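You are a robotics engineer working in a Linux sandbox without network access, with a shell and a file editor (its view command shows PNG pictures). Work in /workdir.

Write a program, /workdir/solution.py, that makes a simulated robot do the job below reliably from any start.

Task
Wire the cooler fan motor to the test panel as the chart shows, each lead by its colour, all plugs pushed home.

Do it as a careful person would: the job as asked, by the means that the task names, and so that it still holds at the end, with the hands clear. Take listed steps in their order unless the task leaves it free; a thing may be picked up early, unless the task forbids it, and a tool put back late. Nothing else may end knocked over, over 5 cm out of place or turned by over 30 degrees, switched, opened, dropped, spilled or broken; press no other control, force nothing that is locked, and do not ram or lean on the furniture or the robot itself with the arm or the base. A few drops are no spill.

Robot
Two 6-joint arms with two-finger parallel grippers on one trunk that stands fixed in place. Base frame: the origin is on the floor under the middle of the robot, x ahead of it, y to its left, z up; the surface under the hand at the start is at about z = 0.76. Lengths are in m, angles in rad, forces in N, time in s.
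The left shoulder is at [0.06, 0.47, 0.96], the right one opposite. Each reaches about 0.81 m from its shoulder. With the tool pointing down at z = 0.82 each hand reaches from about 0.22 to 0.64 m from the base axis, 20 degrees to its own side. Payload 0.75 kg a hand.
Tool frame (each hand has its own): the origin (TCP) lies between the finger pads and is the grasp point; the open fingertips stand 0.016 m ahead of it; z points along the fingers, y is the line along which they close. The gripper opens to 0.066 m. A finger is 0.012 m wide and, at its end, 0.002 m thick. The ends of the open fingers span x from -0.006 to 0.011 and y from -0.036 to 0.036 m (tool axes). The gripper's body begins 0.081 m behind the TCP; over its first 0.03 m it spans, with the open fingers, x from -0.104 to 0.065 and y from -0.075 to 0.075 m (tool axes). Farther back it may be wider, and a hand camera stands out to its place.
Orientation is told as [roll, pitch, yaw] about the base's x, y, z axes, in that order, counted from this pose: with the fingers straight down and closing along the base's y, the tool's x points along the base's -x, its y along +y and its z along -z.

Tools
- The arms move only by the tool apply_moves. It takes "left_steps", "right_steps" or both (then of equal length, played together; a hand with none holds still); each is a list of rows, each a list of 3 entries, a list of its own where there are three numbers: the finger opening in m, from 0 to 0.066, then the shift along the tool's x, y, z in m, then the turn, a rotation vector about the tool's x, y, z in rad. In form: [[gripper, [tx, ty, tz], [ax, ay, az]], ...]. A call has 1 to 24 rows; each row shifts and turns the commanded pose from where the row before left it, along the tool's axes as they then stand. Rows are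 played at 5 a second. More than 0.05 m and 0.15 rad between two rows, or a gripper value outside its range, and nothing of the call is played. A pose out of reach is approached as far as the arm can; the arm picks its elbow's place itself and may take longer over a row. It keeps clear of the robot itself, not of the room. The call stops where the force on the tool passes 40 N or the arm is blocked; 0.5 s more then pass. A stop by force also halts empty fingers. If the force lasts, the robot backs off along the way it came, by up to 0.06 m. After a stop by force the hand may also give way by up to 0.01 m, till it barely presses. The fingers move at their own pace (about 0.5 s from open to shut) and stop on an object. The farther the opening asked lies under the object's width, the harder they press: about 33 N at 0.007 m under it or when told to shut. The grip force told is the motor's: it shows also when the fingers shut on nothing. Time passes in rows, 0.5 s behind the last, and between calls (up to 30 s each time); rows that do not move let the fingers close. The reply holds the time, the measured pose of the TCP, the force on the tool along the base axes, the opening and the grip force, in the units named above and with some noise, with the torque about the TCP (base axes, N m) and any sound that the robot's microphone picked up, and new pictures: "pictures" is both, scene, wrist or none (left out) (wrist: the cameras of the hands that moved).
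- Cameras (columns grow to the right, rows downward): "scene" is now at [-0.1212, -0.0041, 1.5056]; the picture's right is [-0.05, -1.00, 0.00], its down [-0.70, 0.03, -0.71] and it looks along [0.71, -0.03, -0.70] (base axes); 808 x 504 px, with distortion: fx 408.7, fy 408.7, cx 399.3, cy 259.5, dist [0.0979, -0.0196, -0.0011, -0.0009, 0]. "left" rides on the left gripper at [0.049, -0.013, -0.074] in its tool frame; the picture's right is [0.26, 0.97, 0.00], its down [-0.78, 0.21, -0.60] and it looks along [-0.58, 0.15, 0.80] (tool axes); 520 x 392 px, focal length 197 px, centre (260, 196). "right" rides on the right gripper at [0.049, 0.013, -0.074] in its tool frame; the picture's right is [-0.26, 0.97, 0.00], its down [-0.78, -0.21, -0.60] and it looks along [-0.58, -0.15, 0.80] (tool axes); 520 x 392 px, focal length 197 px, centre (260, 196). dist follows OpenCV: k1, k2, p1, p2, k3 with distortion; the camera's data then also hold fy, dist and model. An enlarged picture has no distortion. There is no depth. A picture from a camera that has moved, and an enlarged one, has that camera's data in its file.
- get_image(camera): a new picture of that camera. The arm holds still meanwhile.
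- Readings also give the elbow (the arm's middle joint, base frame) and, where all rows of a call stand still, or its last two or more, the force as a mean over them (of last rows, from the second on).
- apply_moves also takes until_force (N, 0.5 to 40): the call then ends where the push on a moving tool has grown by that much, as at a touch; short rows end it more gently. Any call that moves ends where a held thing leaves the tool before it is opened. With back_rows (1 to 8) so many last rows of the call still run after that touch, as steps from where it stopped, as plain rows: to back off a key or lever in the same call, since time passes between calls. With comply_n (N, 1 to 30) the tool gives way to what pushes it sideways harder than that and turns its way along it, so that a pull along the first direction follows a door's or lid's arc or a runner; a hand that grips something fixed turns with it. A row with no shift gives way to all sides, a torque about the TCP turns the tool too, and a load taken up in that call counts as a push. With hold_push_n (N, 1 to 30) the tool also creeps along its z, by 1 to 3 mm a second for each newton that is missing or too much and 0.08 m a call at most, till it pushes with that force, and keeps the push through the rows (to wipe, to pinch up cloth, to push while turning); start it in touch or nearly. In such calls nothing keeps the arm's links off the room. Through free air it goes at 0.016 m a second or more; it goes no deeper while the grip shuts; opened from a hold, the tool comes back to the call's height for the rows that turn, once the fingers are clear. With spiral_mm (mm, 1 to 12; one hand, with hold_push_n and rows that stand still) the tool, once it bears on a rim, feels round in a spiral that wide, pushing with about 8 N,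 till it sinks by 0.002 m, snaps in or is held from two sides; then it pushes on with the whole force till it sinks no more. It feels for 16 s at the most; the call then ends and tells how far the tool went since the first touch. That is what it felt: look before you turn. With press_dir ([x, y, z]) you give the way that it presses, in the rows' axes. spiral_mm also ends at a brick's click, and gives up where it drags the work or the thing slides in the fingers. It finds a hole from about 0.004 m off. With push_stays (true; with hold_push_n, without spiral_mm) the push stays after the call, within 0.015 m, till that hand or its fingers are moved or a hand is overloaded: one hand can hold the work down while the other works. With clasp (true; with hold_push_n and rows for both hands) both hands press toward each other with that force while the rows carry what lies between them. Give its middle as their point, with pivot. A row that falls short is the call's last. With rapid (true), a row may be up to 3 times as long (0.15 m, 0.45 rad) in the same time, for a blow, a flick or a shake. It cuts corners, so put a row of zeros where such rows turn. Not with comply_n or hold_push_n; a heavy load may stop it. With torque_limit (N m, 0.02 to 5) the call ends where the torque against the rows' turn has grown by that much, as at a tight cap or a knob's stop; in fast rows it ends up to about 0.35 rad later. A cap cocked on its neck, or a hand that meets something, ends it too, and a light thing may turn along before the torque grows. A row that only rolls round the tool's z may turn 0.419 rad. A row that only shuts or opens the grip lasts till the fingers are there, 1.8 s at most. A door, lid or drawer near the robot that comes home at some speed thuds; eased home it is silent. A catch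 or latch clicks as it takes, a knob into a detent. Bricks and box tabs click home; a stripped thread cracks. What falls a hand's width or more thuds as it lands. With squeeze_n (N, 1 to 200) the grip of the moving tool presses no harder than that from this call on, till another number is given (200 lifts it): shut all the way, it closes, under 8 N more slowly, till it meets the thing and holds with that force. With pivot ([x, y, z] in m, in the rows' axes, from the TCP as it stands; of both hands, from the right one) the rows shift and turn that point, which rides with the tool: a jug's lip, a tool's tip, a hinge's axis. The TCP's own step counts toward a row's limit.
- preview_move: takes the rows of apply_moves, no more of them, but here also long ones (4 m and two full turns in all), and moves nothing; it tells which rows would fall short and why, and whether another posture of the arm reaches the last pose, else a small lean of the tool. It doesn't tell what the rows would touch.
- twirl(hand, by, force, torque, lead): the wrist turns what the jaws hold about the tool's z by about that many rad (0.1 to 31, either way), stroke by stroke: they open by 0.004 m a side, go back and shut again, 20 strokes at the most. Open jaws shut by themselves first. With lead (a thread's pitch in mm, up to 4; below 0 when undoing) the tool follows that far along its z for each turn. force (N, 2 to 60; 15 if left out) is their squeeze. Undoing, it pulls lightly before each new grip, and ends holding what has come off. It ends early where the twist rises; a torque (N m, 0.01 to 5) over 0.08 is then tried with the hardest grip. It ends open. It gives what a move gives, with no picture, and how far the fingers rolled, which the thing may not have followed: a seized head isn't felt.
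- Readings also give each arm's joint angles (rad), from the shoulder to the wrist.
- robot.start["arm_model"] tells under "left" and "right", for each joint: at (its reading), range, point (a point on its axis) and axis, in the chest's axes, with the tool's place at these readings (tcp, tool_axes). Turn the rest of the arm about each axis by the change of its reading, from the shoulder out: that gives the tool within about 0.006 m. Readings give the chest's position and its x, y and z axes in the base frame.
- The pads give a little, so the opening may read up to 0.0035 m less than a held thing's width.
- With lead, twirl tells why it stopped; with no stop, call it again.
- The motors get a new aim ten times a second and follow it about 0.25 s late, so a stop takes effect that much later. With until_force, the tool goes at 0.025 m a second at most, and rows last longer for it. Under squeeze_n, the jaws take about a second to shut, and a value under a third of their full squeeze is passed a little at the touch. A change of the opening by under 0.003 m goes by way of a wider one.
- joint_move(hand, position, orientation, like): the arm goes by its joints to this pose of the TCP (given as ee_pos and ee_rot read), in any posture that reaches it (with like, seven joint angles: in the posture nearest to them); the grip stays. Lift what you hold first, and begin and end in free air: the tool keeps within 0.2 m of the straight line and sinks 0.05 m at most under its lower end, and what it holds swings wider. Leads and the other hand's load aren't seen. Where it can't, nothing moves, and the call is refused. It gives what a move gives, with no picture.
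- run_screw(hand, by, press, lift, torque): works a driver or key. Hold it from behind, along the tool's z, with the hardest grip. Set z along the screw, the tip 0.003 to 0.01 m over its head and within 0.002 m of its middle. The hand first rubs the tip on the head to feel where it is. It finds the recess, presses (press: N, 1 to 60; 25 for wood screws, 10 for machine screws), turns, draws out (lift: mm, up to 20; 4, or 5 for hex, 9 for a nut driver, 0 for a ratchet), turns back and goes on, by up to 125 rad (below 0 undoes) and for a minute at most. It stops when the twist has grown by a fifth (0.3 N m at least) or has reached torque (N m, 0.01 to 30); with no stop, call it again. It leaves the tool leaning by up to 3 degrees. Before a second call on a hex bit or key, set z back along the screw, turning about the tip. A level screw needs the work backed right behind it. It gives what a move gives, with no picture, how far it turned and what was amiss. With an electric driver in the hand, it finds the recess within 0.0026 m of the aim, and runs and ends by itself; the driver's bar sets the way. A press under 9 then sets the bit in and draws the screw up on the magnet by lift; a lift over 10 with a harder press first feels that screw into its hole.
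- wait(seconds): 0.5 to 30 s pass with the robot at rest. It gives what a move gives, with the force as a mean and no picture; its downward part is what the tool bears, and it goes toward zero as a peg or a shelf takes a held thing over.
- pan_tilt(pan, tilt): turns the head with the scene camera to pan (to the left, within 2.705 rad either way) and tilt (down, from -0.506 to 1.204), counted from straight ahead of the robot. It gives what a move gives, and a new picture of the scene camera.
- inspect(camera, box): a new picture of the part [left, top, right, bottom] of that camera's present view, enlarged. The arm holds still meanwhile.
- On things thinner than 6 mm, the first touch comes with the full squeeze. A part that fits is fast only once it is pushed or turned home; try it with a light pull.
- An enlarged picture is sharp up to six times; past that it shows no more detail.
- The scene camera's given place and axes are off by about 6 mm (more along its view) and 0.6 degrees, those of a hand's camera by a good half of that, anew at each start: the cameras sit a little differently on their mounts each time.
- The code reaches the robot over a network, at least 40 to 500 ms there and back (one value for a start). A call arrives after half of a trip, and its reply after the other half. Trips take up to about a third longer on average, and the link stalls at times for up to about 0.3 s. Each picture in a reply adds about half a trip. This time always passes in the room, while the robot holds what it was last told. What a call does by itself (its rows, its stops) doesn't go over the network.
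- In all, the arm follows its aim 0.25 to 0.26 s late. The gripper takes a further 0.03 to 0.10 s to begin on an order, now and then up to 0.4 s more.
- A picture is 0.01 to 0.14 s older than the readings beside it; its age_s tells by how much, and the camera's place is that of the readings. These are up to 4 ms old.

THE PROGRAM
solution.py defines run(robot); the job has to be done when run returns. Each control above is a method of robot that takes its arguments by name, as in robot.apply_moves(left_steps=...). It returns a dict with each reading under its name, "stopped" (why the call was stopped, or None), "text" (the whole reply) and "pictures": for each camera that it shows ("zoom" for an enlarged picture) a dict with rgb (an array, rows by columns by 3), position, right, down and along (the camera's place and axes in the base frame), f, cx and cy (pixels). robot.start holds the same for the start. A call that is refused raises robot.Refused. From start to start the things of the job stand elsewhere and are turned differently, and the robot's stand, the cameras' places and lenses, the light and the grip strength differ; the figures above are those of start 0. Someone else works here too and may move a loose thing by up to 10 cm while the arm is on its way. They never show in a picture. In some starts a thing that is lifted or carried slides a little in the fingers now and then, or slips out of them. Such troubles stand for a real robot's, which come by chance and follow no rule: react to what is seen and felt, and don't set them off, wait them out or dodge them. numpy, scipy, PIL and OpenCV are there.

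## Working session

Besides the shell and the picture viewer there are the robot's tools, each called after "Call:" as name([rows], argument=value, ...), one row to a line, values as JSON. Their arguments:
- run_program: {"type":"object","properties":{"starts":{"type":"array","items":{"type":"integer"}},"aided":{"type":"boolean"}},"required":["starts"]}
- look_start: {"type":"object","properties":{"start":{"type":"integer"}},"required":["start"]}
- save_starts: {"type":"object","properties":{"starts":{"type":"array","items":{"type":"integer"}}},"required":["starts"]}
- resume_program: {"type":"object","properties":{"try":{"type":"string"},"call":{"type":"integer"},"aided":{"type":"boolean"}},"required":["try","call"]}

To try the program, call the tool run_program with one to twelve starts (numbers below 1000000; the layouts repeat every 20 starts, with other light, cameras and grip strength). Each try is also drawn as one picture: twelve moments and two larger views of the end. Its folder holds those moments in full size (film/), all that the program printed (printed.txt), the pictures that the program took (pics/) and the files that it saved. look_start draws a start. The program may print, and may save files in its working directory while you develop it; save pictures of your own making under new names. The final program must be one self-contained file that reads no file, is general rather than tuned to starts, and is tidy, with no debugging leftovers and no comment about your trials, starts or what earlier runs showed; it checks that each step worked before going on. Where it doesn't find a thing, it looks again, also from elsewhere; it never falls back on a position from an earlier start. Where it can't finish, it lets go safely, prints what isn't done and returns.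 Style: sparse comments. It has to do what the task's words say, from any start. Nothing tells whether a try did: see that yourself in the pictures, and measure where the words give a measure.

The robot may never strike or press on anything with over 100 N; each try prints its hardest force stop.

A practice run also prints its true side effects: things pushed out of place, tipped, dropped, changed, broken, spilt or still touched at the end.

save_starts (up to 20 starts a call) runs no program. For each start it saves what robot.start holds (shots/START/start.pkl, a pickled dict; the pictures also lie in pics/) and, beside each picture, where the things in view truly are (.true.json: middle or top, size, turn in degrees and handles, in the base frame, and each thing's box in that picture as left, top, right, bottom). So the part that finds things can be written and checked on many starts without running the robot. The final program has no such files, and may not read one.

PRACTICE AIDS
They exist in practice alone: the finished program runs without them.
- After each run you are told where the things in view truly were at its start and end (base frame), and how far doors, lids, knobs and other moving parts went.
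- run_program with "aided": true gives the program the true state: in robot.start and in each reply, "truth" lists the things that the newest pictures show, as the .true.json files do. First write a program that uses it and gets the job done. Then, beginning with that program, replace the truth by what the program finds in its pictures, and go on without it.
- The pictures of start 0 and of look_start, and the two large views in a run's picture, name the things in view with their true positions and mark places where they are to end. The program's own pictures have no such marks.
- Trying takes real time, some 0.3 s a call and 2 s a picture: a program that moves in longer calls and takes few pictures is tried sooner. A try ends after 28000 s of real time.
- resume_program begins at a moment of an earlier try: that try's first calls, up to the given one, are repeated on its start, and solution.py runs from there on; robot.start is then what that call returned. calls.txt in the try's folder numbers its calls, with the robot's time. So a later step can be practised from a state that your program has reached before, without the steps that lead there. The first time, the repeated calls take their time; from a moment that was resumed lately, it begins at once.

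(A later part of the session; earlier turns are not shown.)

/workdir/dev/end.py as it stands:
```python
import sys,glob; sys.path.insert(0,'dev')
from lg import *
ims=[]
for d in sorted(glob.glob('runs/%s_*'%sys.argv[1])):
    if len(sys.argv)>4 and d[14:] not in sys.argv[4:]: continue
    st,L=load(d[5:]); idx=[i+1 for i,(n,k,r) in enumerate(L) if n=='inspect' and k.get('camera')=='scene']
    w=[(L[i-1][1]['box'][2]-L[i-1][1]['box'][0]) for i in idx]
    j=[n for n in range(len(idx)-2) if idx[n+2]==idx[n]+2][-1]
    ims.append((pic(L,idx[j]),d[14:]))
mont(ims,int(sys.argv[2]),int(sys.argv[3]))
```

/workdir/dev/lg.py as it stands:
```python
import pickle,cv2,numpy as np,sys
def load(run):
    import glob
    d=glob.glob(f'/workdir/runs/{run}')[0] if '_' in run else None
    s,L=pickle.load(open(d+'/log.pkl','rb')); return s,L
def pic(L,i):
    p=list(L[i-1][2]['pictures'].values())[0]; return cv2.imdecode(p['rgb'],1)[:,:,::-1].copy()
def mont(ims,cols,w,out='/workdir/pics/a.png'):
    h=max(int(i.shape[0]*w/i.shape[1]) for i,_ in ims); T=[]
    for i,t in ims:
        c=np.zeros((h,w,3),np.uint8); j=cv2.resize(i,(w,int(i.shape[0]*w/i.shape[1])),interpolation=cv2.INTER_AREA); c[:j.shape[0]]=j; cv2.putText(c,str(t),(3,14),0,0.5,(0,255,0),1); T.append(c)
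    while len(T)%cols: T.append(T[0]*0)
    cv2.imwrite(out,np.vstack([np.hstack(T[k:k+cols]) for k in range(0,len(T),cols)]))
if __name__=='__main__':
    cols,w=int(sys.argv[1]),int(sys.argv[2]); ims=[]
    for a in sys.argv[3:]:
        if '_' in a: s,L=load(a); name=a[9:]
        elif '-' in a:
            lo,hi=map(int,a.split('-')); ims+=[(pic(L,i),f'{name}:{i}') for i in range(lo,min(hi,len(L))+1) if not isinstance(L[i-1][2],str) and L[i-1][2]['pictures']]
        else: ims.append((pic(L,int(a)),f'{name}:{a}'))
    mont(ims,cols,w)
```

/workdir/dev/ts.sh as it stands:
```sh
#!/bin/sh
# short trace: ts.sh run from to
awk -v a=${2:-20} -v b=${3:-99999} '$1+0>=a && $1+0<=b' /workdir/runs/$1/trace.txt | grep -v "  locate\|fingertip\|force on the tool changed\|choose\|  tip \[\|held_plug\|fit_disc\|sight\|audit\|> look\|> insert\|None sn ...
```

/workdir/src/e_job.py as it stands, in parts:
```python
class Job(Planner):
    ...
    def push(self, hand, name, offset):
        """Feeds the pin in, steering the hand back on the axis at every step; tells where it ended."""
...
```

Call:
run_program(starts=[152,153,154,155,156,157,158,159,160,161,162,163])

```text
start 152: the program ran to its end; ended at 703 s after 424 calls; force stops 0; side effects: none; picture: runs/024_start152/film.png
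truly, at the start (base frame, m): red test lead middle [0.364, -0.352, 0.763]; red banana plug middle [0.32, -0.265, 0.766], turned 12.0 degrees; red banana plug middle [0.363, -0.255, 0.766], turned 12.0 degrees; yellow test lead middle [0.341, 0.46, 0.762]; yellow banana plug middle [0.376, 0.323, 0.766], turned 23.0 degrees; yellow banana plug middle [0.416, 0.34, 0.766], turned 23.0 degrees; blue test lead middle [0.53, 0.47, 0.762]; blue banana plug middle [0.497, 0.353, 0.766], turned -6.0 degrees; blue banana plug middle [0.541, 0.349, 0.766], turned -6.0 degrees; black test lead middle [0.493, -0.353, 0.763]; black banana plug middle [0.527, -0.253, 0.766], turned -32.0 degrees; black banana plug middle [0.565, -0.275, 0.766], turned -32.0 degrees; wiring chart middle [0.532, -0.057, 0.926], turned -95.0 degrees; fan test panel middle [0.513, -0.055, 0.797], turned -95.0 degrees; cooler fan motor middle [0.508, 0.198, 0.843], turned -89.0 degrees
truly, at the end (base frame, m): red test lead middle [0.338, -0.122, 0.785]; red banana plug middle [0.433, -0.111, 0.802], turned 68.0 degrees; red banana plug middle [0.427, -0.152, 0.801], turned 7.0 degrees; yellow test lead middle [0.321, 0.087, 0.781]; yellow banana plug middle [0.436, -0.069, 0.802], turned -95.0 degrees; yellow banana plug middle [0.429, 0.235, 0.802], turned -147.0 degrees; blue test lead middle [0.333, 0.094, 0.792]; blue banana plug middle [0.44, -0.027, 0.802], turned -96.0 degrees; blue banana plug middle [0.431, 0.196, 0.802], turned 113.0 degrees; black test lead middle [0.339, 0.102, 0.787]; black banana plug middle [0.431, 0.156, 0.802], turned -92.0 degrees; black banana plug middle [0.448, 0.057, 0.802], turned 84.0 degrees; oil can middle [0.6, -0.51, 0.853], turned 90.0 degrees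; cooler fan motor middle [0.508, 0.198, 0.843], turned -89.0 degrees; binding thread reel middle [0.605, -0.38, 0.785], turned 90.0 degrees
truly, parts that move: grey motor shaft turns from 0 (shut) to 360 (open) degrees: 0.1 at the start, 0.1 to 0.1 on the way, 0.1 at the end

start 153: the program ran to its end; ended at 807 s after 538 calls; force stops 0; side effects: none; picture: runs/024_start153/film.png
truly, at the start (base frame, m): red test lead middle [0.274, -0.39, 0.763]; red banana plug middle [0.269, -0.293, 0.766], turned -12.0 degrees; red banana plug middle [0.312, -0.3, 0.766], turned -12.0 degrees; yellow test lead middle [0.305, 0.463, 0.762]; yellow banana plug middle [0.258, 0.33, 0.766], turned -11.0 degrees; yellow banana plug middle [0.301, 0.322, 0.766], turned -11.0 degrees; blue test lead middle [0.429, 0.456, 0.762]; blue banana plug middle [0.407, 0.337, 0.766], turned -1.0 degrees; blue banana plug middle [0.451, 0.336, 0.766], turned -1.0 degrees; black test lead middle [0.373, -0.346, 0.763]; black banana plug middle [0.364, -0.24, 0.766], turned -8.0 degrees; black banana plug middle [0.407, -0.245, 0.766], turned -8.0 degrees; wiring chart middle [0.426, -0.037, 0.926], turned -86.0 degrees; fan test panel middle [0.406, -0.038, 0.797], turned -86.0 degrees; cooler fan motor middle [0.4, 0.204, 0.843], turned -84.0 degrees; green motor cover middle [0.575, 0.125, 0.778], turned 90.0 degrees
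truly, at the end (base frame, m): red test lead middle [0.255, -0.122, 0.785]; red banana plug middle [0.347, -0.099, 0.802], turned -87.0 degrees; red banana plug middle [0.347, -0.142, 0.802], turned 50.0 degrees; yellow test lead middle [0.233, 0.088, 0.777]; yellow banana plug middle [0.347, -0.057, 0.802], turned -95.0 degrees; yellow banana plug middle [0.351, 0.24, 0.802], turned 114.0 degrees; blue test lead middle [0.246, 0.092, 0.78]; blue banana plug middle [0.347, -0.015, 0.802], turned 91.0 degrees; blue banana plug middle [0.354, 0.201, 0.802], turned -131.0 degrees; black test lead middle [0.261, 0.12, 0.791]; black banana plug middle [0.346, 0.069, 0.802], turned -90.0 degrees; black banana plug middle [0.358, 0.161, 0.802], turned 95.0 degrees; oil can middle [0.5, -0.51, 0.853], turned 90.0 degrees; binding thread reel middle [0.505, -0.38, 0.785], turned 90.0 degrees; cooler fan motor middle [0.431, 0.208, 0.843], turned -84.0 degrees; blue lead wire middle [0.571, -0.47, 0.761]
truly, parts that move: grey motor shaft turns from 0 (shut) to 360 (open) degrees: 0.1 at the start, 0.1 to 0.1 on the way, 0.1 at the end

start 154: the program ran to its end; ended at 992 s after 571 calls; force stops 0; side effects: none; picture: runs/024_start154/film.png
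truly, at the start (base frame, m): red test lead middle [0.286, -0.412, 0.763]; red banana plug middle [0.244, -0.324, 0.766], turned 11.0 degrees; red banana plug middle [0.287, -0.315, 0.766], turned 11.0 degrees; yellow test lead middle [0.242, 0.371, 0.762]; yellow banana plug middle [0.226, 0.23, 0.766], turned 1.0 degrees; yellow banana plug middle [0.27, 0.232, 0.766], turned 1.0 degrees; blue test lead middle [0.42, 0.415, 0.762]; blue banana plug middle [0.356, 0.312, 0.766], turned -23.0 degrees; blue banana plug middle [0.397, 0.295, 0.766], turned -23.0 degrees; black test lead middle [0.416, -0.397, 0.763]; black banana plug middle [0.376, -0.298, 0.766], turned 8.0 degrees; black banana plug middle [0.42, -0.29, 0.766], turned 9.0 degrees; wiring chart middle [0.427, -0.101, 0.926], turned -90.0 degrees; cooler fan motor middle [0.389, 0.135, 0.843], turned -87.0 degrees; fan test panel middle [0.407, -0.101, 0.797], turned -90.0 degrees; green motor cover middle [0.575, 0.075, 0.778], turned 90.0 degrees
truly, at the end (base frame, m): red test lead middle [0.258, -0.183, 0.785]; red banana plug middle [0.351, -0.163, 0.802], turned 26.0 degrees; red banana plug middle [0.351, -0.205, 0.802], turned 45.0 degrees; yellow test lead middle [0.252, 0.04, 0.797]; yellow banana plug middle [0.351, -0.121, 0.802], turned -21.0 degrees; yellow banana plug middle [0.341, 0.174, 0.802], turned 95.0 degrees; blue test lead middle [0.263, 0.048, 0.796]; blue banana plug middle [0.351, -0.079, 0.802], turned -90.0 degrees; blue banana plug middle [0.343, 0.134, 0.802], turned -74.0 degrees; black test lead middle [0.247, 0.043, 0.784]; black banana plug middle [0.344, 0.094, 0.802], turned -87.0 degrees; black banana plug middle [0.352, 0.005, 0.802], turned 89.0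 degrees; oil can middle [0.5, -0.56, 0.853], turned 90.0 degrees; binding thread reel middle [0.505, -0.43, 0.785], turned 90.0 degrees; wiring chart middle [0.444, -0.101, 0.926], turned -90.0 degrees; cooler fan motor middle [0.42, 0.137, 0.843], turned -88.0 degrees

start 155: the program ran to its end; ended at 678 s after 462 calls; force stops 0; side effects: none; picture: runs/024_start155/film.png
truly, at the start (base frame, m): red test lead middle [0.268, -0.363, 0.763]; red banana plug middle [0.302, -0.272, 0.766], turned -35.0 degrees; red banana plug middle [0.338, -0.296, 0.766], turned -35.0 degrees; yellow test lead middle [0.415, 0.452, 0.762]; yellow banana plug middle [0.328, 0.34, 0.766], turned -30.0 degrees; yellow banana plug middle [0.366, 0.319, 0.766], turned -29.0 degrees; blue test lead middle [0.511, 0.46, 0.764]; blue banana plug middle [0.462, 0.352, 0.766], turned 150.0 degrees; blue banana plug middle [0.504, 0.344, 0.766], turned -92.0 degrees; black test lead middle [0.502, -0.403, 0.763]; black banana plug middle [0.498, -0.297, 0.766], turned -11.0 degrees; black banana plug middle [0.541, -0.305, 0.766], turned -11.0 degrees; wiring chart middle [0.457, -0.043, 0.926], turned -96.0 degrees; cooler fan motor middle [0.458, 0.204, 0.843], turned -95.0 degrees; fan test panel middle [0.437, -0.041, 0.797], turned -96.0 degrees; green motor cover middle [0.625, 0.125, 0.778], turned 90.0 degrees
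truly, at the end (base frame, m): red test lead middle [0.262, -0.107, 0.786]; red banana plug middle [0.356, -0.096, 0.802], turned 52.0 degrees; red banana plug middle [0.352, -0.137, 0.802], turned 66.0 degrees; yellow test lead middle [0.272, 0.117, 0.776]; yellow banana plug middle [0.361, -0.054, 0.802], turned -96.0 degrees; yellow banana plug middle [0.393, 0.261, 0.802], turned -102.0 degrees; blue test lead middle [0.294, 0.115, 0.785]; blue banana plug middle [0.365, -0.012, 0.802], turned -94.0 degrees; blue banana plug middle [0.387, 0.222, 0.802], turned 79.0 degrees; black test lead middle [0.28, 0.137, 0.781]; black banana plug middle [0.381, 0.182, 0.802], turned -132.0 degrees; black banana plug middle [0.374, 0.071, 0.802], turned 83.0 degrees; oil can middle [0.55, -0.51, 0.853], turned 90.0 degrees; binding thread reel middle [0.555, -0.38, 0.785], turned 90.0 degrees; cooler fan motor middle [0.464, 0.21, 0.843], turned -99.0 degrees
truly, parts that move: grey motor shaft turns from 0 (shut) to 360 (open) degrees: 0.1 at the start, 0.1 to 0.1 on the way, 0.1 at the end

start 156: the program ran to its end; ended at 778 s after 475 calls; force stops 0; side effects: none; picture: runs/024_start156/film.png
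truly, at the start (base frame, m): red test lead middle [0.301, -0.483, 0.763]; red banana plug middle [0.269, -0.391, 0.766], turned 5.0 degrees; red banana plug middle [0.312, -0.386, 0.766], turned 5.0 degrees; yellow test lead middle [0.212, 0.294, 0.762]; yellow banana plug middle [0.267, 0.163, 0.766], turned -148.0 degrees; yellow banana plug middle [0.305, 0.187, 0.766], turned -137.0 degrees; blue test lead middle [0.465, 0.359, 0.762]; blue banana plug middle [0.413, 0.249, 0.766], turned -16.0 degrees; blue banana plug middle [0.455, 0.238, 0.766], turned -16.0 degrees; black test lead middle [0.457, -0.469, 0.763]; black banana plug middle [0.402, -0.38, 0.766], turned 23.0 degrees; black banana plug middle [0.442, -0.363, 0.766], turned 23.0 degrees; cooler fan motor middle [0.4, 0.069, 0.843], turned -94.0 degrees; wiring chart middle [0.426, -0.159, 0.926], turned -86.0 degrees; fan test panel middle [0.407, -0.161, 0.797], turned -86.0 degrees; green motor cover middle [0.575, 0.025, 0.778], turned 90.0 degrees
truly, at the end (base frame, m): red test lead middle [0.255, -0.244, 0.785]; red banana plug middle [0.348, -0.222, 0.802], turned -85.0 degrees; red banana plug middle [0.348, -0.264, 0.802], turned 49.0 degrees; yellow test lead middle [0.252, -0.006, 0.792]; yellow banana plug middle [0.348, -0.18, 0.802], turned -90.0 degrees; yellow banana plug middle [0.37, 0.123, 0.802], turned -105.0 degrees; blue test lead middle [0.269, -0.004, 0.793]; blue banana plug middle [0.347, -0.138, 0.802], turned 50.0 degrees; blue banana plug middle [0.363, 0.084, 0.802], turned -102.0 degrees; black test lead middle [0.25, 0.003, 0.787]; black banana plug middle [0.355, 0.045, 0.802], turned -100.0 degrees; black banana plug middle [0.346, -0.054, 0.802],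 turned -90.0 degrees; wiring chart middle [0.44, -0.158, 0.926], turned -90.0 degrees; binding thread reel middle [0.505, -0.48, 0.785], turned 90.0 degrees; oil can middle [0.5, -0.61, 0.853], turned 90.0 degrees; fan test panel middle [0.422, -0.158, 0.797], turned -90.0 degrees
truly, parts that move: grey motor shaft turns from 0 (shut) to 360 (open) degrees: 0.1 at the start, 0.1 to 0.1 on the way, 0.1 at the end

start 157: the program ran to its end; ended at 593 s after 372 calls; force stops 0; side effects: none; picture: runs/024_start157/film.png
truly, at the start (base frame, m): red test lead middle [0.324, -0.373, 0.763]; red banana plug middle [0.336, -0.276, 0.766], turned -22.0 degrees; red banana plug middle [0.377, -0.292, 0.766], turned -22.0 degrees; yellow test lead middle [0.321, 0.364, 0.762]; yellow banana plug middle [0.278, 0.229, 0.766], turned -10.0 degrees; yellow banana plug middle [0.321, 0.223, 0.766], turned -10.0 degrees; blue test lead middle [0.506, 0.48, 0.762]; blue banana plug middle [0.465, 0.366, 0.766], turned -10.0 degrees; blue banana plug middle [0.509, 0.359, 0.766], turned -10.0 degrees; black test lead middle [0.498, -0.39, 0.763]; black banana plug middle [0.433, -0.311, 0.766], turned 34.0 degrees; black banana plug middle [0.469, -0.286, 0.766], turned 35.0 degrees; wiring chart middle [0.503, -0.048, 0.926], turned -89.0 degrees; cooler fan motor middle [0.467, 0.201, 0.843], turned -95.0 degrees; fan test panel middle [0.483, -0.048, 0.797], turned -89.0 degrees; green motor cover middle [0.625, 0.125, 0.778], turned 90.0 degrees
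truly, at the end (base frame, m): red test lead middle [0.317, -0.134, 0.785]; red banana plug middle [0.41, -0.112, 0.802], turned 42.0 degrees; red banana plug middle [0.41, -0.154, 0.801], turned 16.0 degrees; yellow test lead middle [0.301, 0.099, 0.795]; yellow banana plug middle [0.408, -0.07, 0.802], turned -89.0 degrees; yellow banana plug middle [0.393, 0.247, 0.802], turned 93.0 degrees; blue test lead middle [0.308, 0.105, 0.793]; blue banana plug middle [0.409, -0.028, 0.802], turned -89.0 degrees; blue banana plug middle [0.389, 0.207, 0.802], turned -94.0 degrees; black test lead middle [0.296, 0.108, 0.79]; black banana plug middle [0.386, 0.167, 0.802], turned -96.0 degrees; black banana plug middle [0.406, 0.056, 0.802], turned 91.0 degrees; oil can middle [0.55, -0.51, 0.853], turned 90.0 degrees; cooler fan motor middle [0.467, 0.201, 0.843], turned -94.0 degrees; binding thread reel middle [0.555, -0.38, 0.785], turned 90.0 degrees
truly, parts that move: grey motor shaft turns from 0 (shut) to 360 (open) degrees: 0.1 at the start, 0.1 to 0.1 on the way, 0.1 at the end

start 158: the program ran to its end; ended at 632 s after 450 calls; force stops 0; side effects: none; picture: runs/024_start158/film.png
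truly, at the start (base frame, m): red test lead middle [0.326, -0.393, 0.763]; red banana plug middle [0.293, -0.302, 0.766], turned 5.0 degrees; red banana plug middle [0.337, -0.297, 0.766], turned 5.0 degrees; yellow test lead middle [0.283, 0.378, 0.762]; yellow banana plug middle [0.265, 0.238, 0.766], turned 1.0 degrees; yellow banana plug middle [0.309, 0.239, 0.766], turned 1.0 degrees; blue test lead middle [0.455, 0.385, 0.762]; blue banana plug middle [0.408, 0.273, 0.766], turned -13.0 degrees; blue banana plug middle [0.451, 0.264, 0.766], turned -13.0 degrees; black test lead middle [0.429, -0.448, 0.763]; black banana plug middle [0.438, -0.342, 0.766], turned -18.0 degrees; black banana plug middle [0.48, -0.355, 0.766], turned -18.0 degrees; wiring chart middle [0.473, -0.094, 0.926], turned -98.0 degrees; fan test panel middle [0.454, -0.091, 0.797], turned -98.0 degrees; cooler fan motor middle [0.458, 0.153, 0.843], turned -89.0 degrees; green motor cover middle [0.625, 0.075, 0.778], turned 90.0 degrees
truly, at the end (base frame, m): red test lead middle [0.276, -0.152, 0.786]; red banana plug middle [0.371, -0.143, 0.802], turned -71.0 degrees; red banana plug middle [0.365, -0.185, 0.802], turned 33.0 degrees; yellow test lead middle [0.267, 0.053, 0.774]; yellow banana plug middle [0.377, -0.101, 0.802], turned -97.0 degrees; yellow banana plug middle [0.381, 0.192, 0.802], turned 114.0 degrees; blue test lead middle [0.282, 0.063, 0.796]; blue banana plug middle [0.381, -0.06, 0.802], turned -98.0 degrees; blue banana plug middle [0.381, 0.152, 0.802], turned -37.0 degrees; black test lead middle [0.287, 0.066, 0.788]; black banana plug middle [0.382, 0.112, 0.802], turned -101.0 degrees; black banana plug middle [0.394, 0.023, 0.802], turned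 81.0 degrees; oil can middle [0.55, -0.56, 0.853], turned 90.0 degrees; binding thread reel middle [0.555, -0.43, 0.785], turned 90.0 degrees; wiring chart middle [0.473, -0.094, 0.926], turned -98.0 degrees; cooler fan motor middle [0.459, 0.153, 0.843], turned -89.0 degrees
the black plug sits badly in the fingers

start 159: the program ran to its end; ended at 672 s after 370 calls; force stops 0; side effects: none; picture: runs/024_start159/film.png
truly, at the start (base frame, m): red test lead middle [0.344, -0.341, 0.763]; red banana plug middle [0.295, -0.257, 0.766], turned 16.0 degrees; red banana plug middle [0.337, -0.244, 0.766], turned 16.0 degrees; yellow test lead middle [0.332, 0.362, 0.762]; yellow banana plug middle [0.318, 0.223, 0.766], turned -2.0 degrees; yellow banana plug middle [0.362, 0.223, 0.766], turned -1.0 degrees; blue test lead middle [0.434, 0.435, 0.762]; blue banana plug middle [0.367, 0.334, 0.766], turned -23.0 degrees; blue banana plug middle [0.407, 0.316, 0.766], turned -24.0 degrees; black test lead middle [0.448, -0.373, 0.763]; black banana plug middle [0.46, -0.267, 0.766], turned -19.0 degrees; black banana plug middle [0.502, -0.281, 0.766], turned -19.0 degrees; wiring chart middle [0.458, -0.086, 0.926], turned -93.0 degrees; cooler fan motor middle [0.459, 0.148, 0.843], turned -86.0 degrees; fan test panel middle [0.438, -0.085, 0.797], turned -93.0 degrees
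truly, at the end (base frame, m): red test lead middle [0.267, -0.161, 0.785]; red banana plug middle [0.36, -0.144, 0.802], turned -87.0 degrees; red banana plug middle [0.358, -0.186, 0.802], turned -32.0 degrees; yellow test lead middle [0.257, 0.041, 0.766]; yellow banana plug middle [0.362, -0.102, 0.802], turned -94.0 degrees; yellow banana plug middle [0.379, 0.182, 0.802], turned 156.0 degrees; blue test lead middle [0.268, 0.046, 0.774]; blue banana plug middle [0.364, -0.06, 0.802], turned -103.0 degrees; blue banana plug middle [0.382, 0.143, 0.802], turned -108.0 degrees; black test lead middle [0.278, 0.069, 0.78]; black banana plug middle [0.385, 0.103, 0.802], turned 99.0 degrees; black banana plug middle [0.37, 0.024, 0.802], turned 86.0 degrees; oil can middle [0.55, -0.51, 0.853], turned 90.0 degrees; binding thread reel middle [0.555, -0.38, 0.785], turned 90.0 degrees; wiring chart middle [0.458, -0.086, 0.926], turned -93.0 degrees; cooler fan motor middle [0.459, 0.148, 0.843], turned -86.0 degrees

start 160: the program ran to its end; ended at 618 s after 375 calls; force stops 0; side effects: none; picture: runs/024_start160/film.png
truly, at the start (base frame, m): red test lead middle [0.353, -0.424, 0.763]; red banana plug middle [0.338, -0.328, 0.766], turned -6.0 degrees; red banana plug middle [0.382, -0.332, 0.766], turned -6.0 degrees; yellow test lead middle [0.369, 0.282, 0.762]; yellow banana plug middle [0.346, 0.143, 0.766], turned -1.0 degrees; yellow banana plug middle [0.39, 0.142, 0.766], turned -1.0 degrees; blue test lead middle [0.505, 0.413, 0.762]; blue banana plug middle [0.441, 0.31, 0.766], turned -22.0 degrees; blue banana plug middle [0.482, 0.294, 0.766], turned -22.0 degrees; black test lead middle [0.549, -0.407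, 0.763]; black banana plug middle [0.541, -0.301, 0.766], turned -8.0 degrees; black banana plug middle [0.584, -0.306, 0.766], turned -8.0 degrees; wiring chart middle [0.535, -0.118, 0.926], turned -89.0 degrees; cooler fan motor middle [0.495, 0.141, 0.843], turned -87.0 degrees; fan test panel middle [0.515, -0.119, 0.797], turned -89.0 degrees
truly, at the end (base frame, m): red test lead middle [0.349, -0.205, 0.786]; red banana plug middle [0.441, -0.183, 0.802], turned 58.0 degrees; red banana plug middle [0.441, -0.225, 0.802], turned -85.0 degrees; yellow test lead middle [0.34, 0.014, 0.784]; yellow banana plug middle [0.415, 0.176, 0.802], turned 108.0 degrees; yellow banana plug middle [0.441, -0.14, 0.802], turned -91.0 degrees; blue test lead middle [0.328, 0.02, 0.788]; blue banana plug middle [0.44, -0.098, 0.802], turned -90.0 degrees; blue banana plug middle [0.418, 0.136, 0.802], turned -95.0 degrees; black test lead middle [0.33, 0.029, 0.787]; black banana plug middle [0.42, 0.096, 0.802], turned -179.0 degrees; black banana plug middle [0.44, -0.014, 0.802], turned 90.0 degrees; oil can middle [0.6, -0.56, 0.853], turned 90.0 degrees; binding thread reel middle [0.605, -0.43, 0.785], turned 90.0 degrees

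start 161: the program ran to its end; ended at 589 s after 417 calls; force stops 0; side effects: none; picture: runs/024_start161/film.png
truly, at the start (base frame, m): red test lead middle [0.325, -0.433, 0.763]; red banana plug middle [0.281, -0.346, 0.766], turned 12.0 degrees; red banana plug middle [0.324, -0.336, 0.766], turned 12.0 degrees; yellow test lead middle [0.333, 0.343, 0.762]; yellow banana plug middle [0.296, 0.206, 0.766], turned -7.0 degrees; yellow banana plug middle [0.34, 0.201, 0.766], turned -7.0 degrees; blue test lead middle [0.454, 0.316, 0.762]; blue banana plug middle [0.439, 0.195, 0.766], turned 2.0 degrees; blue banana plug middle [0.483, 0.197, 0.766], turned 2.0 degrees; black test lead middle [0.45, -0.462, 0.763]; black banana plug middle [0.425, -0.358, 0.766], turned 1.0 degrees; black banana plug middle [0.469, -0.357, 0.766], turned 1.0 degrees; cooler fan motor middle [0.385, 0.053, 0.843], turned -88.0 degrees; wiring chart middle [0.466, -0.174, 0.926], turned -96.0 degrees; fan test panel middle [0.446, -0.173, 0.797], turned -96.0 degrees; green motor cover middle [0.625, 0.025, 0.778], turned 90.0 degrees
truly, at the end (base frame, m): red test lead middle [0.271, -0.241, 0.787]; red banana plug middle [0.365, -0.228, 0.802], turned -90.0 degrees; red banana plug middle [0.362, -0.27, 0.802], turned 91.0 degrees; yellow test lead middle [0.234, -0.055, 0.759]; yellow banana plug middle [0.369, -0.186, 0.802], turned -97.0 degrees; yellow banana plug middle [0.315, 0.09, 0.802], turned 131.0 degrees; blue test lead middle [0.244, -0.057, 0.77]; blue banana plug middle [0.374, -0.144, 0.802], turned -97.0 degrees; blue banana plug middle [0.317, 0.05, 0.802], turned -119.0 degrees; black test lead middle [0.258,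 -0.046, 0.777]; black banana plug middle [0.318, 0.011, 0.802], turned 92.0 degrees; black banana plug middle [0.382, -0.061, 0.802], turned 84.0 degrees; wiring chart middle [0.466, -0.174, 0.926], turned -96.0 degrees; binding thread reel middle [0.555, -0.48, 0.785], turned 90.0 degrees; oil can middle [0.55, -0.61, 0.853], turned 90.0 degrees; fan test panel middle [0.446, -0.173, 0.797], turned -96.0 degrees

start 162: the program ran to its end; ended at 888 s after 642 calls; force stops 0; side effects: none; picture: runs/024_start162/film.png
truly, at the start (base frame, m): red test lead middle [0.25, -0.328, 0.763]; red banana plug middle [0.247, -0.231, 0.766], turned -13.0 degrees; red banana plug middle [0.29, -0.24, 0.766], turned -13.0 degrees; yellow test lead middle [0.249, 0.434, 0.762]; yellow banana plug middle [0.243, 0.293, 0.766], turned 6.0 degrees; yellow banana plug middle [0.286, 0.298, 0.766], turned 6.0 degrees; blue test lead middle [0.401, 0.42, 0.762]; blue banana plug middle [0.411, 0.299, 0.766], turned 14.0 degrees; blue banana plug middle [0.453, 0.31, 0.766], turned 14.0 degrees; black test lead middle [0.453, -0.386, 0.763]; black banana plug middle [0.387, -0.303, 0.766], turned 26.0 degrees; black banana plug middle [0.426, -0.284, 0.766], turned 26.0 degrees; wiring chart middle [0.41, -0.084, 0.926], turned -90.0 degrees; cooler fan motor middle [0.376, 0.146, 0.843], turned -88.0 degrees; fan test panel middle [0.391, -0.084, 0.797], turned -90.0 degrees; green motor cover middle [0.575, 0.125, 0.778], turned 90.0 degrees
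truly, at the end (base frame, m): red test lead middle [0.245, -0.159, 0.786]; red banana plug middle [0.338, -0.14, 0.802], turned -90.0 degrees; red banana plug middle [0.337, -0.182, 0.802], turned 42.0 degrees; yellow test lead middle [0.221, 0.041, 0.773]; yellow banana plug middle [0.34, -0.098, 0.802], turned -93.0 degrees; yellow banana plug middle [0.336, 0.183, 0.802], turned 115.0 degrees; blue test lead middle [0.241, 0.045, 0.792]; blue banana plug middle [0.342, -0.056, 0.802], turned -93.0 degrees; blue banana plug middle [0.338, 0.143, 0.802], turned -110.0 degrees; black test lead middle [0.249, 0.063, 0.783]; black banana plug middle [0.345, 0.028, 0.802], turned 85.0 degrees; black banana plug middle [0.34, 0.103, 0.802], turned 36.0 degrees; oil can middle [0.501, -0.512, 0.853], turned 90.0 degrees; binding thread reel middle [0.505, -0.38, 0.785], turned 90.0 degrees; cooler fan motor middle [0.415, 0.147, 0.843], turned -87.0 degrees; wiring chart middle [0.433, -0.08, 0.926], turned -92.0 degrees

start 163: the program ran to its end; ended at 782 s after 527 calls; force stops 0; side effects: none; picture: runs/024_start163/film.png
truly, at the start (base frame, m): red test lead middle [0.197, -0.325, 0.762]; red banana plug middle [0.238, -0.237, 0.766], turned -42.0 degrees; red banana plug middle [0.272, -0.264, 0.766], turned -39.0 degrees; yellow test lead middle [0.283, 0.377, 0.762]; yellow banana plug middle [0.283, 0.239, 0.766], turned 2.0 degrees; yellow banana plug middle [0.327, 0.241, 0.766], turned 9.0 degrees; blue test lead middle [0.334, 0.434, 0.762]; blue banana plug middle [0.319, 0.313, 0.766], turned 42.0 degrees; blue banana plug middle [0.363, 0.316, 0.766], turned 3.0 degrees; black test lead middle [0.35, -0.357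, 0.763]; black banana plug middle [0.371, -0.252, 0.766], turned -24.0 degrees; black banana plug middle [0.411, -0.27, 0.766], turned -24.0 degrees; wiring chart middle [0.41, -0.042, 0.926], turned -100.0 degrees; fan test panel middle [0.39, -0.038, 0.797], turned -100.0 degrees; cooler fan motor middle [0.428, 0.194, 0.843], turned -87.0 degrees; binding thread reel middle [0.505, -0.38, 0.785], turned 90.0 degrees
truly, at the end (base frame, m): red test lead middle [0.239, -0.111, 0.787]; red banana plug middle [0.326, -0.139, 0.802], turned -96.0 degrees; red banana plug middle [0.331, -0.097, 0.802], turned -100.0 degrees; yellow test lead middle [0.257, 0.089, 0.782]; yellow banana plug middle [0.371, 0.231, 0.802], turned 112.0 degrees; yellow banana plug middle [0.335, -0.055, 0.802], turned 84.0 degrees; blue test lead middle [0.255, 0.113, 0.794]; blue banana plug middle [0.34, -0.013, 0.802], turned -96.0 degrees; blue banana plug middle [0.372, 0.191, 0.802], turned -109.0 degrees; black test lead middle [0.26, 0.12, 0.788]; black banana plug middle [0.373, 0.151, 0.802], turned -99.0 degrees; black banana plug middle [0.348, 0.07, 0.802], turned 83.0 degrees; oil can middle [0.5, -0.51, 0.853], turned 90.0 degrees; binding thread reel middle [0.505, -0.38, 0.785], turned 90.0 degrees; cooler fan motor middle [0.449, 0.194, 0.843], turned -88.0 degrees; blue lead wire middle [0.571, -0.47, 0.761]
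```

```bash
cd /workdir && cp -r src src_024 && ls runs | tail -13 && python3 dev/end.py 024 3 640 && for d in runs/024_*; do echo "== $d: $(cat $d/printed.txt | head -5 | tr '\n' ';') rim/stuck: $(grep -c "push.*-> \(rim\|stuck\)" $d/trace.txt) snaps: $(grep -c "push.*-> home" $d/trace.txt) hangs: $(grep -c "> hang" $d/trace.txt) lays: $(grep -c "> lay" $d/trace.txt) unplug: $(grep -c "> unplug" $d/trace.txt)"; done
```

```text
023_start150
024_start152
024_start153
024_start154
024_start155
024_start156
024_start157
024_start158
024_start159
024_start160
024_start161
024_start162
024_start163
== runs/024_start152:  rim/stuck: 0 snaps: 8 hangs: 3 lays: 0 unplug: 0
== runs/024_start153:  rim/stuck: 0 snaps: 9 hangs: 4 lays: 0 unplug: 1
== runs/024_start154:  rim/stuck: 5 snaps: 8 hangs: 3 lays: 0 unplug: 0
== runs/024_start155:  rim/stuck: 1 snaps: 9 hangs: 3 lays: 0 unplug: 1
== runs/024_start156:  rim/stuck: 0 snaps: 8 hangs: 3 lays: 0 unplug: 0
== runs/024_start157:  rim/stuck: 1 snaps: 8 hangs: 3 lays: 0 unplug: 0
== runs/024_start158: the black plug sits badly in the fingers; rim/stuck: 1 snaps: 8 hangs: 3 lays: 1 unplug: 0
== runs/024_start159:  rim/stuck: 0 snaps: 8 hangs: 3 lays: 0 unplug: 0
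== runs/024_start160:  rim/stuck: 1 snaps: 8 hangs: 3 lays: 0 unplug: 0
== runs/024_start161:  rim/stuck: 0 snaps: 8 hangs: 3 lays: 0 unplug: 0
== runs/024_start162:  rim/stuck: 4 snaps: 9 hangs: 4 lays: 0 unplug: 1
== runs/024_start163:  rim/stuck: 0 snaps: 9 hangs: 4 lays: 0 unplug: 1
```

View /workdir/pics/a.png

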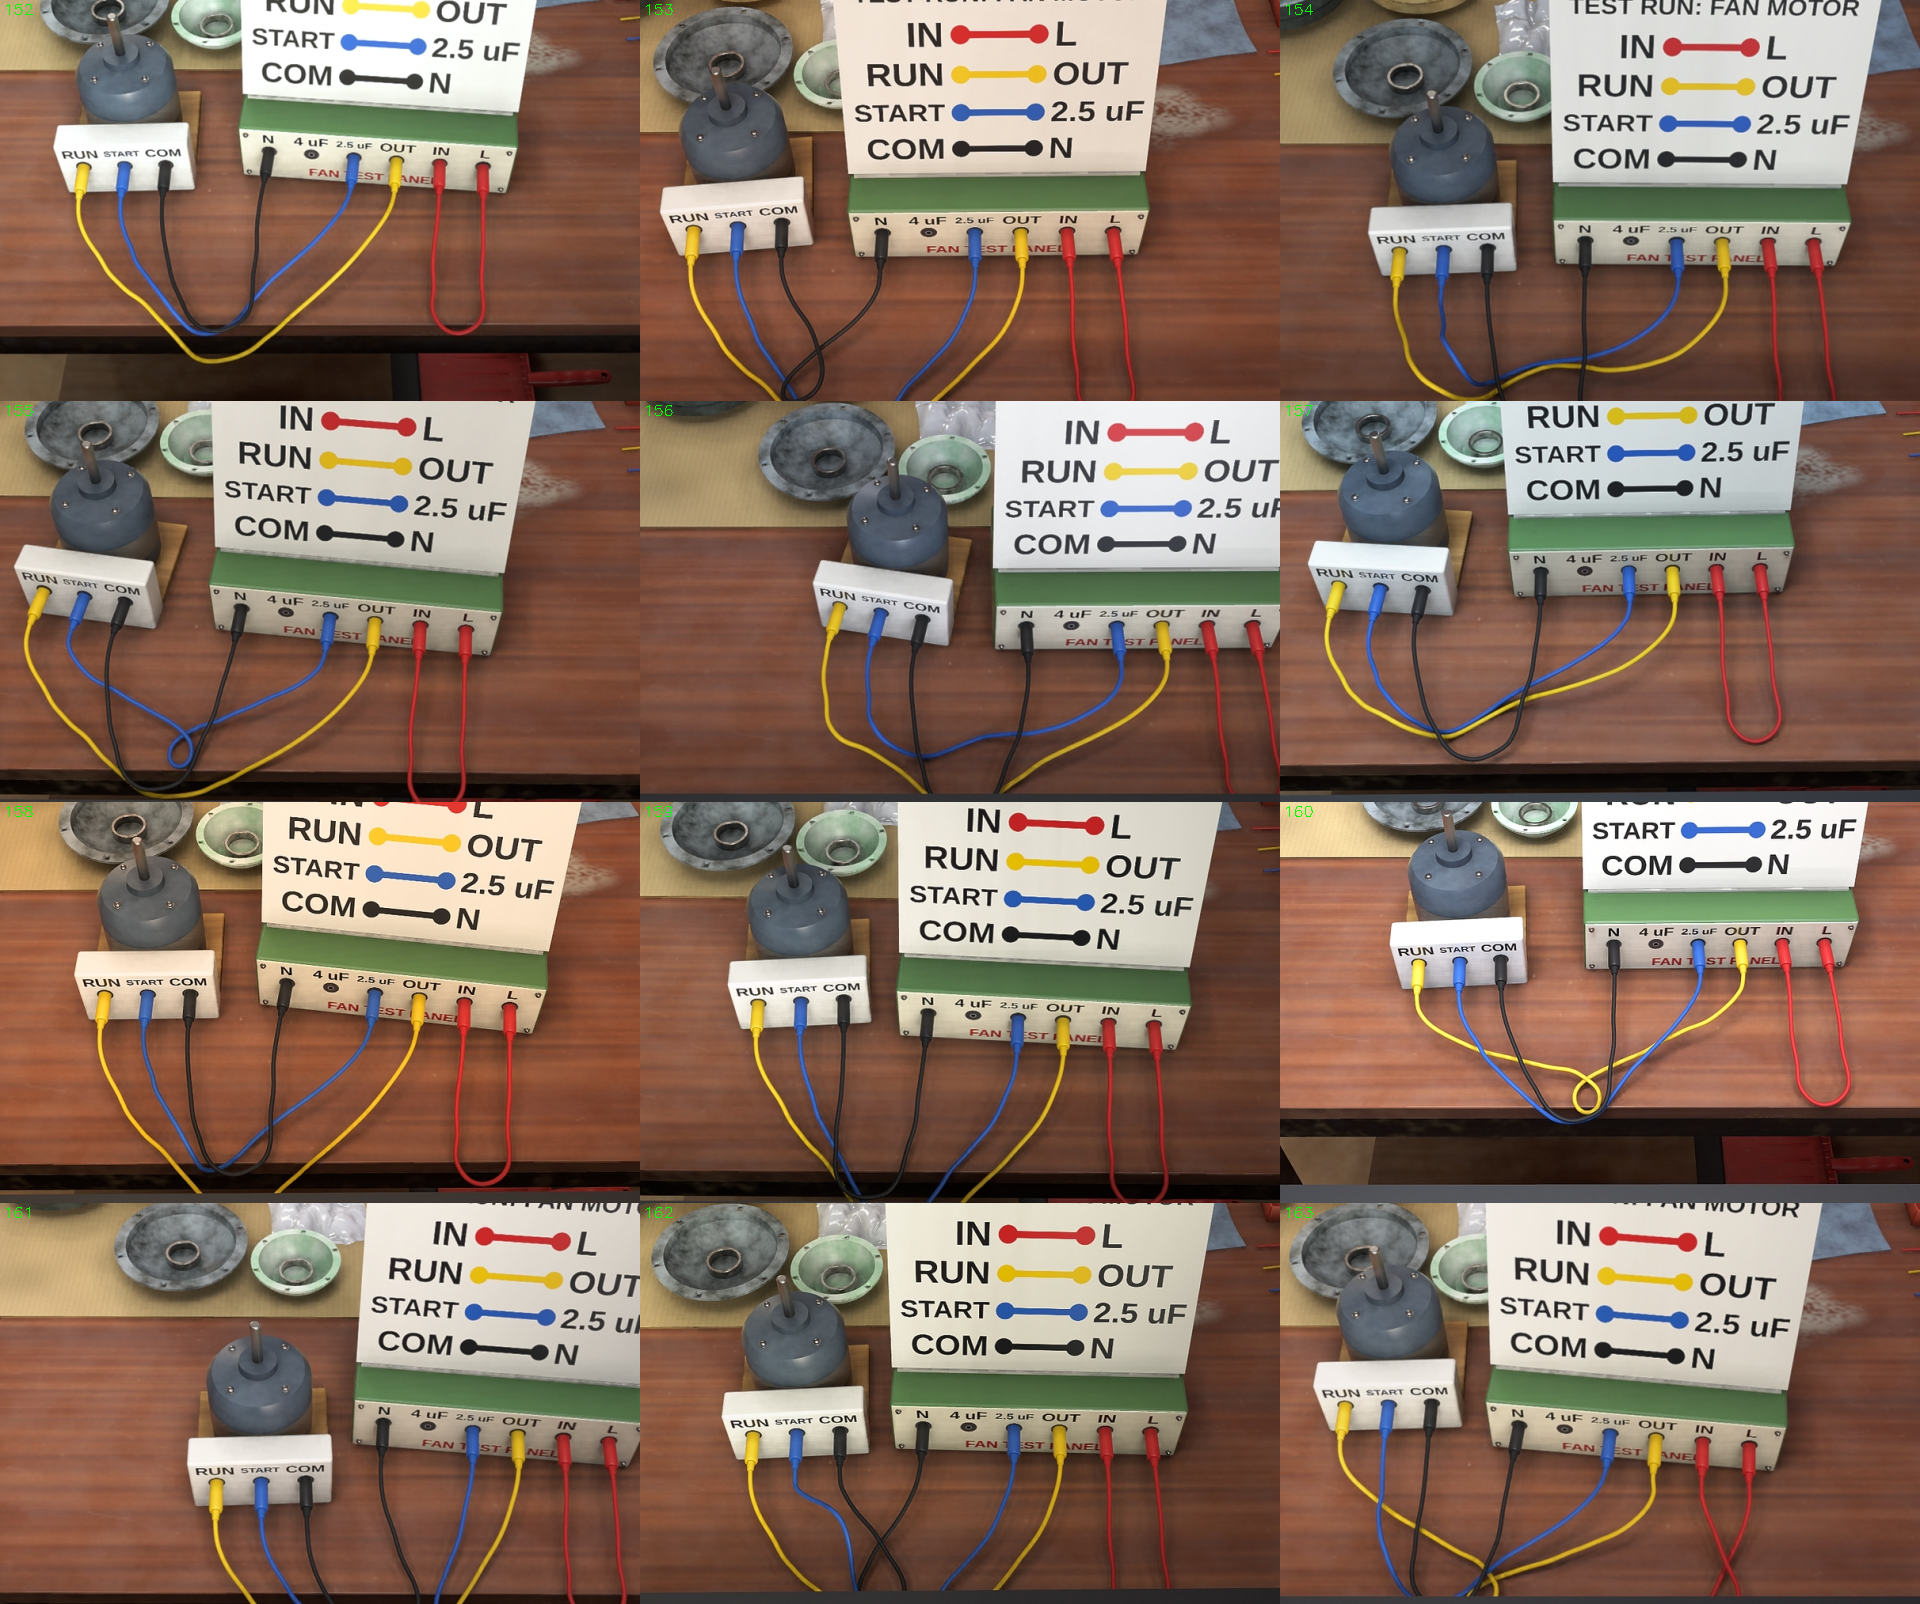

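```bash
cd /workdir && dev/ts.sh 024_start161 300 9999 | tail -30; echo; dev/ts.sh 024_start154 20 9999 | grep -A2 -B3 "rim\|stuck" | head -60
```

```text
 300 td -> -0.0009
 327 push (right, IN, [-0. 0.0003]) -> home
 333 next_lead () -> red
 333 > pick (red, 0.2 right t26 s0 [330. -309. 765.8],[0.91 -0.42 -0. ],0.99) L))
 338 td -> -0.0010
 365 push (right, L, [-0. 0.0003]) -> home
 371 UNITS 
 371 next_lead () -> None
 371 > make_room (START)
 389 ! stopped in row 2 (left hand): the arm was blocked (hand on something outside); the commanded pose is no
 395 UNITS 
 395 next_lead () -> None
 395 > make_room (START)
 411 ! stopped in row 2 (left hand): the arm was blocked (hand on something outside); the commanded pose is no
 417 UNITS 
 417 next_lead () -> None

 274 > pick (black, 1.6 right t36 s0 [417.8 -291.1 765.9],[-0.17 0.99 0. ],0.99) N))
 279 td -> 0.0005
 282 > hang (right, black, N, 0)
 311 push (right, N, [-0. -0.0003]) -> rim
 331 push (right, N, [-0.0002 -0.0001]) -> rim
 350 push (right, N, [-0.0002 -0.0001]) -> rim
 370 push (right, N, [-0.0002 0.0001]) -> rim
 387 push (right, N, [-0.0002 0.0001]) -> rim
 411 > regrip (right, N)
 421 push (right, N, [-0.0002 0.0001]) -> home
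```

```bash
cd /workdir && awk '$1+0>=371' runs/024_start161/trace.txt | grep -v "locate\|socketed\|TRUTH\|UNITS" | cut -c1-170; grep -c "blocked" runs/024_*/trace.txt; cat runs/024_start161/printed.txt; ls runs/024_start161
```

```text
 371   audit () -> None
 371   next_lead () -> None
 371 > make_room (START)
 374      tip [tcp [294.2  49.5 821.4] F [-1.8  7.9  1.2]
 375      tip [tcp [297.5  46.6 823.4] F [-1.6  8.2  2.3]
 376      tip [tcp [301.3  47.8 823.4] F [-0.6  1.   1.3]
 377      tip [tcp [304.2  47.1 823.1] F [-0.8 -3.3  1.4]
 378      tip [tcp [305.8  48.2 823.2] F [-1.5  2.   1.6]
 379      tip [tcp [306.   47.3 822.7] F [-4.5  5.8  2.9]
 380      tip [tcp [306.1  47.1 822.6] F [-5.8  8.7  4.6]
 381      tip [tcp [306.3  47.  822.5] F [-9.1  5.3  4.6]
 382      tip [tcp [306.3  46.9 822.5] F [-10.4   7.7   4.3]
 383      tip [tcp [306.4  46.8 822.5] F [-12.7   7.5   4.1]
 384      tip [tcp [306.5  46.8 822.5] F [-16.1   2.7   5.3]
 385      tip [tcp [306.5  46.9 822.4] F [-17.6   5.3   4.6]
 386      tip [tcp [306.6  46.9 822.4] F [-20.9   8.1   5.8]
 387      tip [tcp [306.7  47.1 822.4] F [-23.5   8.2   7.4]
 388      tip [tcp [312.2  47.6 822.8] F [-20.9   2.1   3.6]
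 389   ! stopped in row 2 (left hand): the arm was blocked (hand on something outside); the commanded pose is now the m None 
 389      tip [tcp [314.2  47.9 823.3] F [ 0.3 -0.4 -0.9]
 390      tip [tcp [313.6  46.5 822.8] F [-0.2 -1.5  3.8]
 391 > look ()
 395   audit () -> None
 395   next_lead () -> None
 395 > make_room (START)
 398      tip [tcp [305.6  52.1 820.5] F [-2.6  7.2  2.8]
 399      tip [tcp [308.8  47.8 821.4] F [-3.2  8.1  3.5]
 400      tip [tcp [311.1  48.7 821.6] F [-1.8  6.5  2.1]
 401      tip [tcp [314.9  48.5 822.3] F [-2.7  7.7  2. ]
 402      tip [tcp [314.9  47.2 822.3] F [-3.8  8.3  3.3]
 403      tip [tcp [314.9  46.2 821.8] F [-5.4  5.1  3.7]
 404      tip [tcp [315.   45.8 821.6] F [-7.3  4.9  3.9]
 405      tip [tcp [315.2  45.6 821.5] F [-11.    6.1   3.6]
 406      tip [tcp [315.3  45.6 821.5] F [-11.9   2.5   3.8]
 407      tip [tcp [315.3  45.7 821.4] F [-14.3   1.1   5.6]
 408      tip [tcp [315.4  45.7 821.4] F [-18.3   3.7   5.4]
 409      tip [tcp [315.5  45.7 821.3] F [-21.2   4.4   5.6]
 410      tip [tcp [315.5  45.7 821.3] F [-23.3   5.3   5. ]
 411   ! stopped in row 2 (left hand): the arm was blocked (hand on something outside); the commanded pose is now the m None 
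 411      tip [tcp [315.   45.5 821.3] F [-0.5  2.2  0.4]
 412      tip [tcp [315.1  45.2 820.8] F [0.  0.4 3.2]
 413 > look ()
 417   audit () -> None
 417   next_lead () -> None
runs/024_start152/trace.txt:0
runs/024_start153/trace.txt:0
runs/024_start154/trace.txt:2
runs/024_start155/trace.txt:0
runs/024_start156/trace.txt:0
runs/024_start157/trace.txt:0
runs/024_start158/trace.txt:2
runs/024_start159/trace.txt:0
runs/024_start160/trace.txt:0
runs/024_start161/trace.txt:2
runs/024_start162/trace.txt:1
runs/024_start163/trace.txt:0
calls.txt
film
film.png
log.pkl
pics
printed.txt
solution.py
trace.txt
```

```bash
cd /workdir && for s in 153 154 156 162 163 155; do echo == $s; awk '/make_room/{p=1} /> look/{p=0} p' runs/024_start$s/trace.txt | grep "make_room\|tip \[tcp\|!" | awk '/make_room/{if(last)print last; print; last=""; first=1; next} {if(first){print; first=0} last=$0} END{if(last)print last}' | cut -c1-140; done
```

```text
== 153
  23 > make_room (L)
  26      tip [tcp [ 328.  -162.8  823. ] F [-1.8 -2.7  3.8]
  42      tip [tcp [ 354.5 -163.6  822.1] F [-1.7 -4.5  2.4]
  47 > make_room (N)
  50      tip [tcp [309.1  73.1 822.4] F [-2.5  7.4  3. ]
  70      tip [tcp [346.7  81.8 822.5] F [-0.7  3.3  2.5]
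  75 > make_room (L)
  75 > make_room (N)
  78      tip [tcp [335.5  84.6 822.8] F [-1.8  5.2  3.8]
  89      tip [tcp [348.9  82.5 821.4] F [-2.2  1.4  2.9]
 507 > make_room (START)
 510      tip [tcp [318.1 196.  823.3] F [-1.6  2.6  3. ]
 533      tip [tcp [359.2 199.6 823.5] F [-1.   3.3  0.5]
 538 > make_room (START)
== 154
  23 > make_room (L)
  26      tip [tcp [ 313.6 -220.5  822.7] F [-3.3 -4.2  2.8]
  45      tip [tcp [ 351.6 -222.1  821.7] F [-4.6 -2.9  5. ]
  50 > make_room (N)
  53      tip [tcp [311.6  11.8 822.1] F [-2.2 -7.7  3.2]
  69      tip [tcp [328.5  18.  822.2] F [-2.  -3.4  3.9]
  74 > make_room (L)
  74 > make_room (N)
  77      tip [tcp [317.7  17.5 823.5] F [-2.8 -8.6  3.4]
  97      tip [tcp [346.9  22.1 824.1] F [-2.1 -8.   2.1]
 540 > make_room (START)
 543      tip [tcp [298.3 132.6 822.4] F [-2.2  3.7  3.3]
 566      tip [tcp [340.5 133.9 823.5] F [-2.7  3.9  2.9]
 571 > make_room (START)
== 156
  23 > make_room (L)
  26      tip [tcp [ 328.3 -293.3  822.4] F [-3.4 -3.1  1.6]
  40      tip [tcp [ 352.5 -293.7  822.6] F [-6.6 -3.2  5.4]
  45 > make_room (N)
  48      tip [tcp [308.5 -54.3 824. ] F [-1.1 -0.9  3.7]
  72      tip [tcp [346.9 -46.1 825.3] F [0.5 1.4 2.7]
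  77 > make_room (L)
  77 > make_room (N)
  82   ! stopped in row 4 (left hand): the force on the tool changed by as much as was asked; the commanded pose now li None 
 140   ! None snap 
 445 > make_room (START)
 448      tip [tcp [321.9  83.6 823.7] F [-1.8  3.4  2.6]
 470      tip [tcp [362.9  80.3 824.9] F [-2.1  2.6  2.7]
 475 > make_room (START)
== 162
  23 > make_room (L)
  26      tip [tcp [ 309.1 -204.2  822.6] F [-1.2 -2.6  2. ]
  46      tip [tcp [ 349.4 -210.9  822.4] F [-0.7 -0.6 -1. ]
  51 > make_room (N)
  54      tip [tcp [309.7  25.6 822.1] F [-1.8 -7.2  3. ]
  71      tip [tcp [327.5  31.7 823.3] F [-1.  -2.8  2.5]
  76 > make_room (L)
  76 > make_room (N)
  79      tip [tcp [318.5  31.2 821.9] F [-1.4  7.4  2.4]
  96      tip [tcp [352.2  40.3 822.8] F [ 1.  -0.8  1.1]
 610 > make_room (START)
 613      tip [tcp [295.5 143.3 823.8] F [-1.4  3.3  2.5]
 637      tip [tcp [344.1 147.4 825.5] F [1.  0.3 1.7]
 642 > make_room (START)
== 163
  23 > make_room (L)
  26      tip [tcp [ 285.  -143.4  824.6] F [-1.3 -0.7  3.1]
  48      tip [tcp [ 329.1 -156.4  822.5] F [1.3 3.5 0.4]
  53 > make_room (N)
  56      tip [tcp [320.9  81.1 822.7] F [-1.6  5.3  3.4]
  73      tip [tcp [350.6  84.4 821.1] F [-3.7  3.4  3.5]
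  78 > make_room (L)
  78 > make_room (N)
  83   ! stopped in row 5 (left hand): the force on the tool changed by as much as was asked; the commanded pose now li None 
 122   ! None snap 
 498 > make_room (START)
 501      tip [tcp [341.5 191.1 822.6] F [-4.2  5.1  2.9]
 522      tip [tcp [372.3 187.4 819.8] F [-3.6  1.   3.2]
 527 > make_room (START)
== 155
  23 > make_room (L)
  23 > make_room (N)
  23 > make_room (L)
  23 > make_room (N)
  29   ! stopped in row 4 (left hand): the force on the tool changed by as much as was asked; the commanded pose now li None 
 102   ! None snap 
 462 > make_room (START)
 462 > make_room (START)
```

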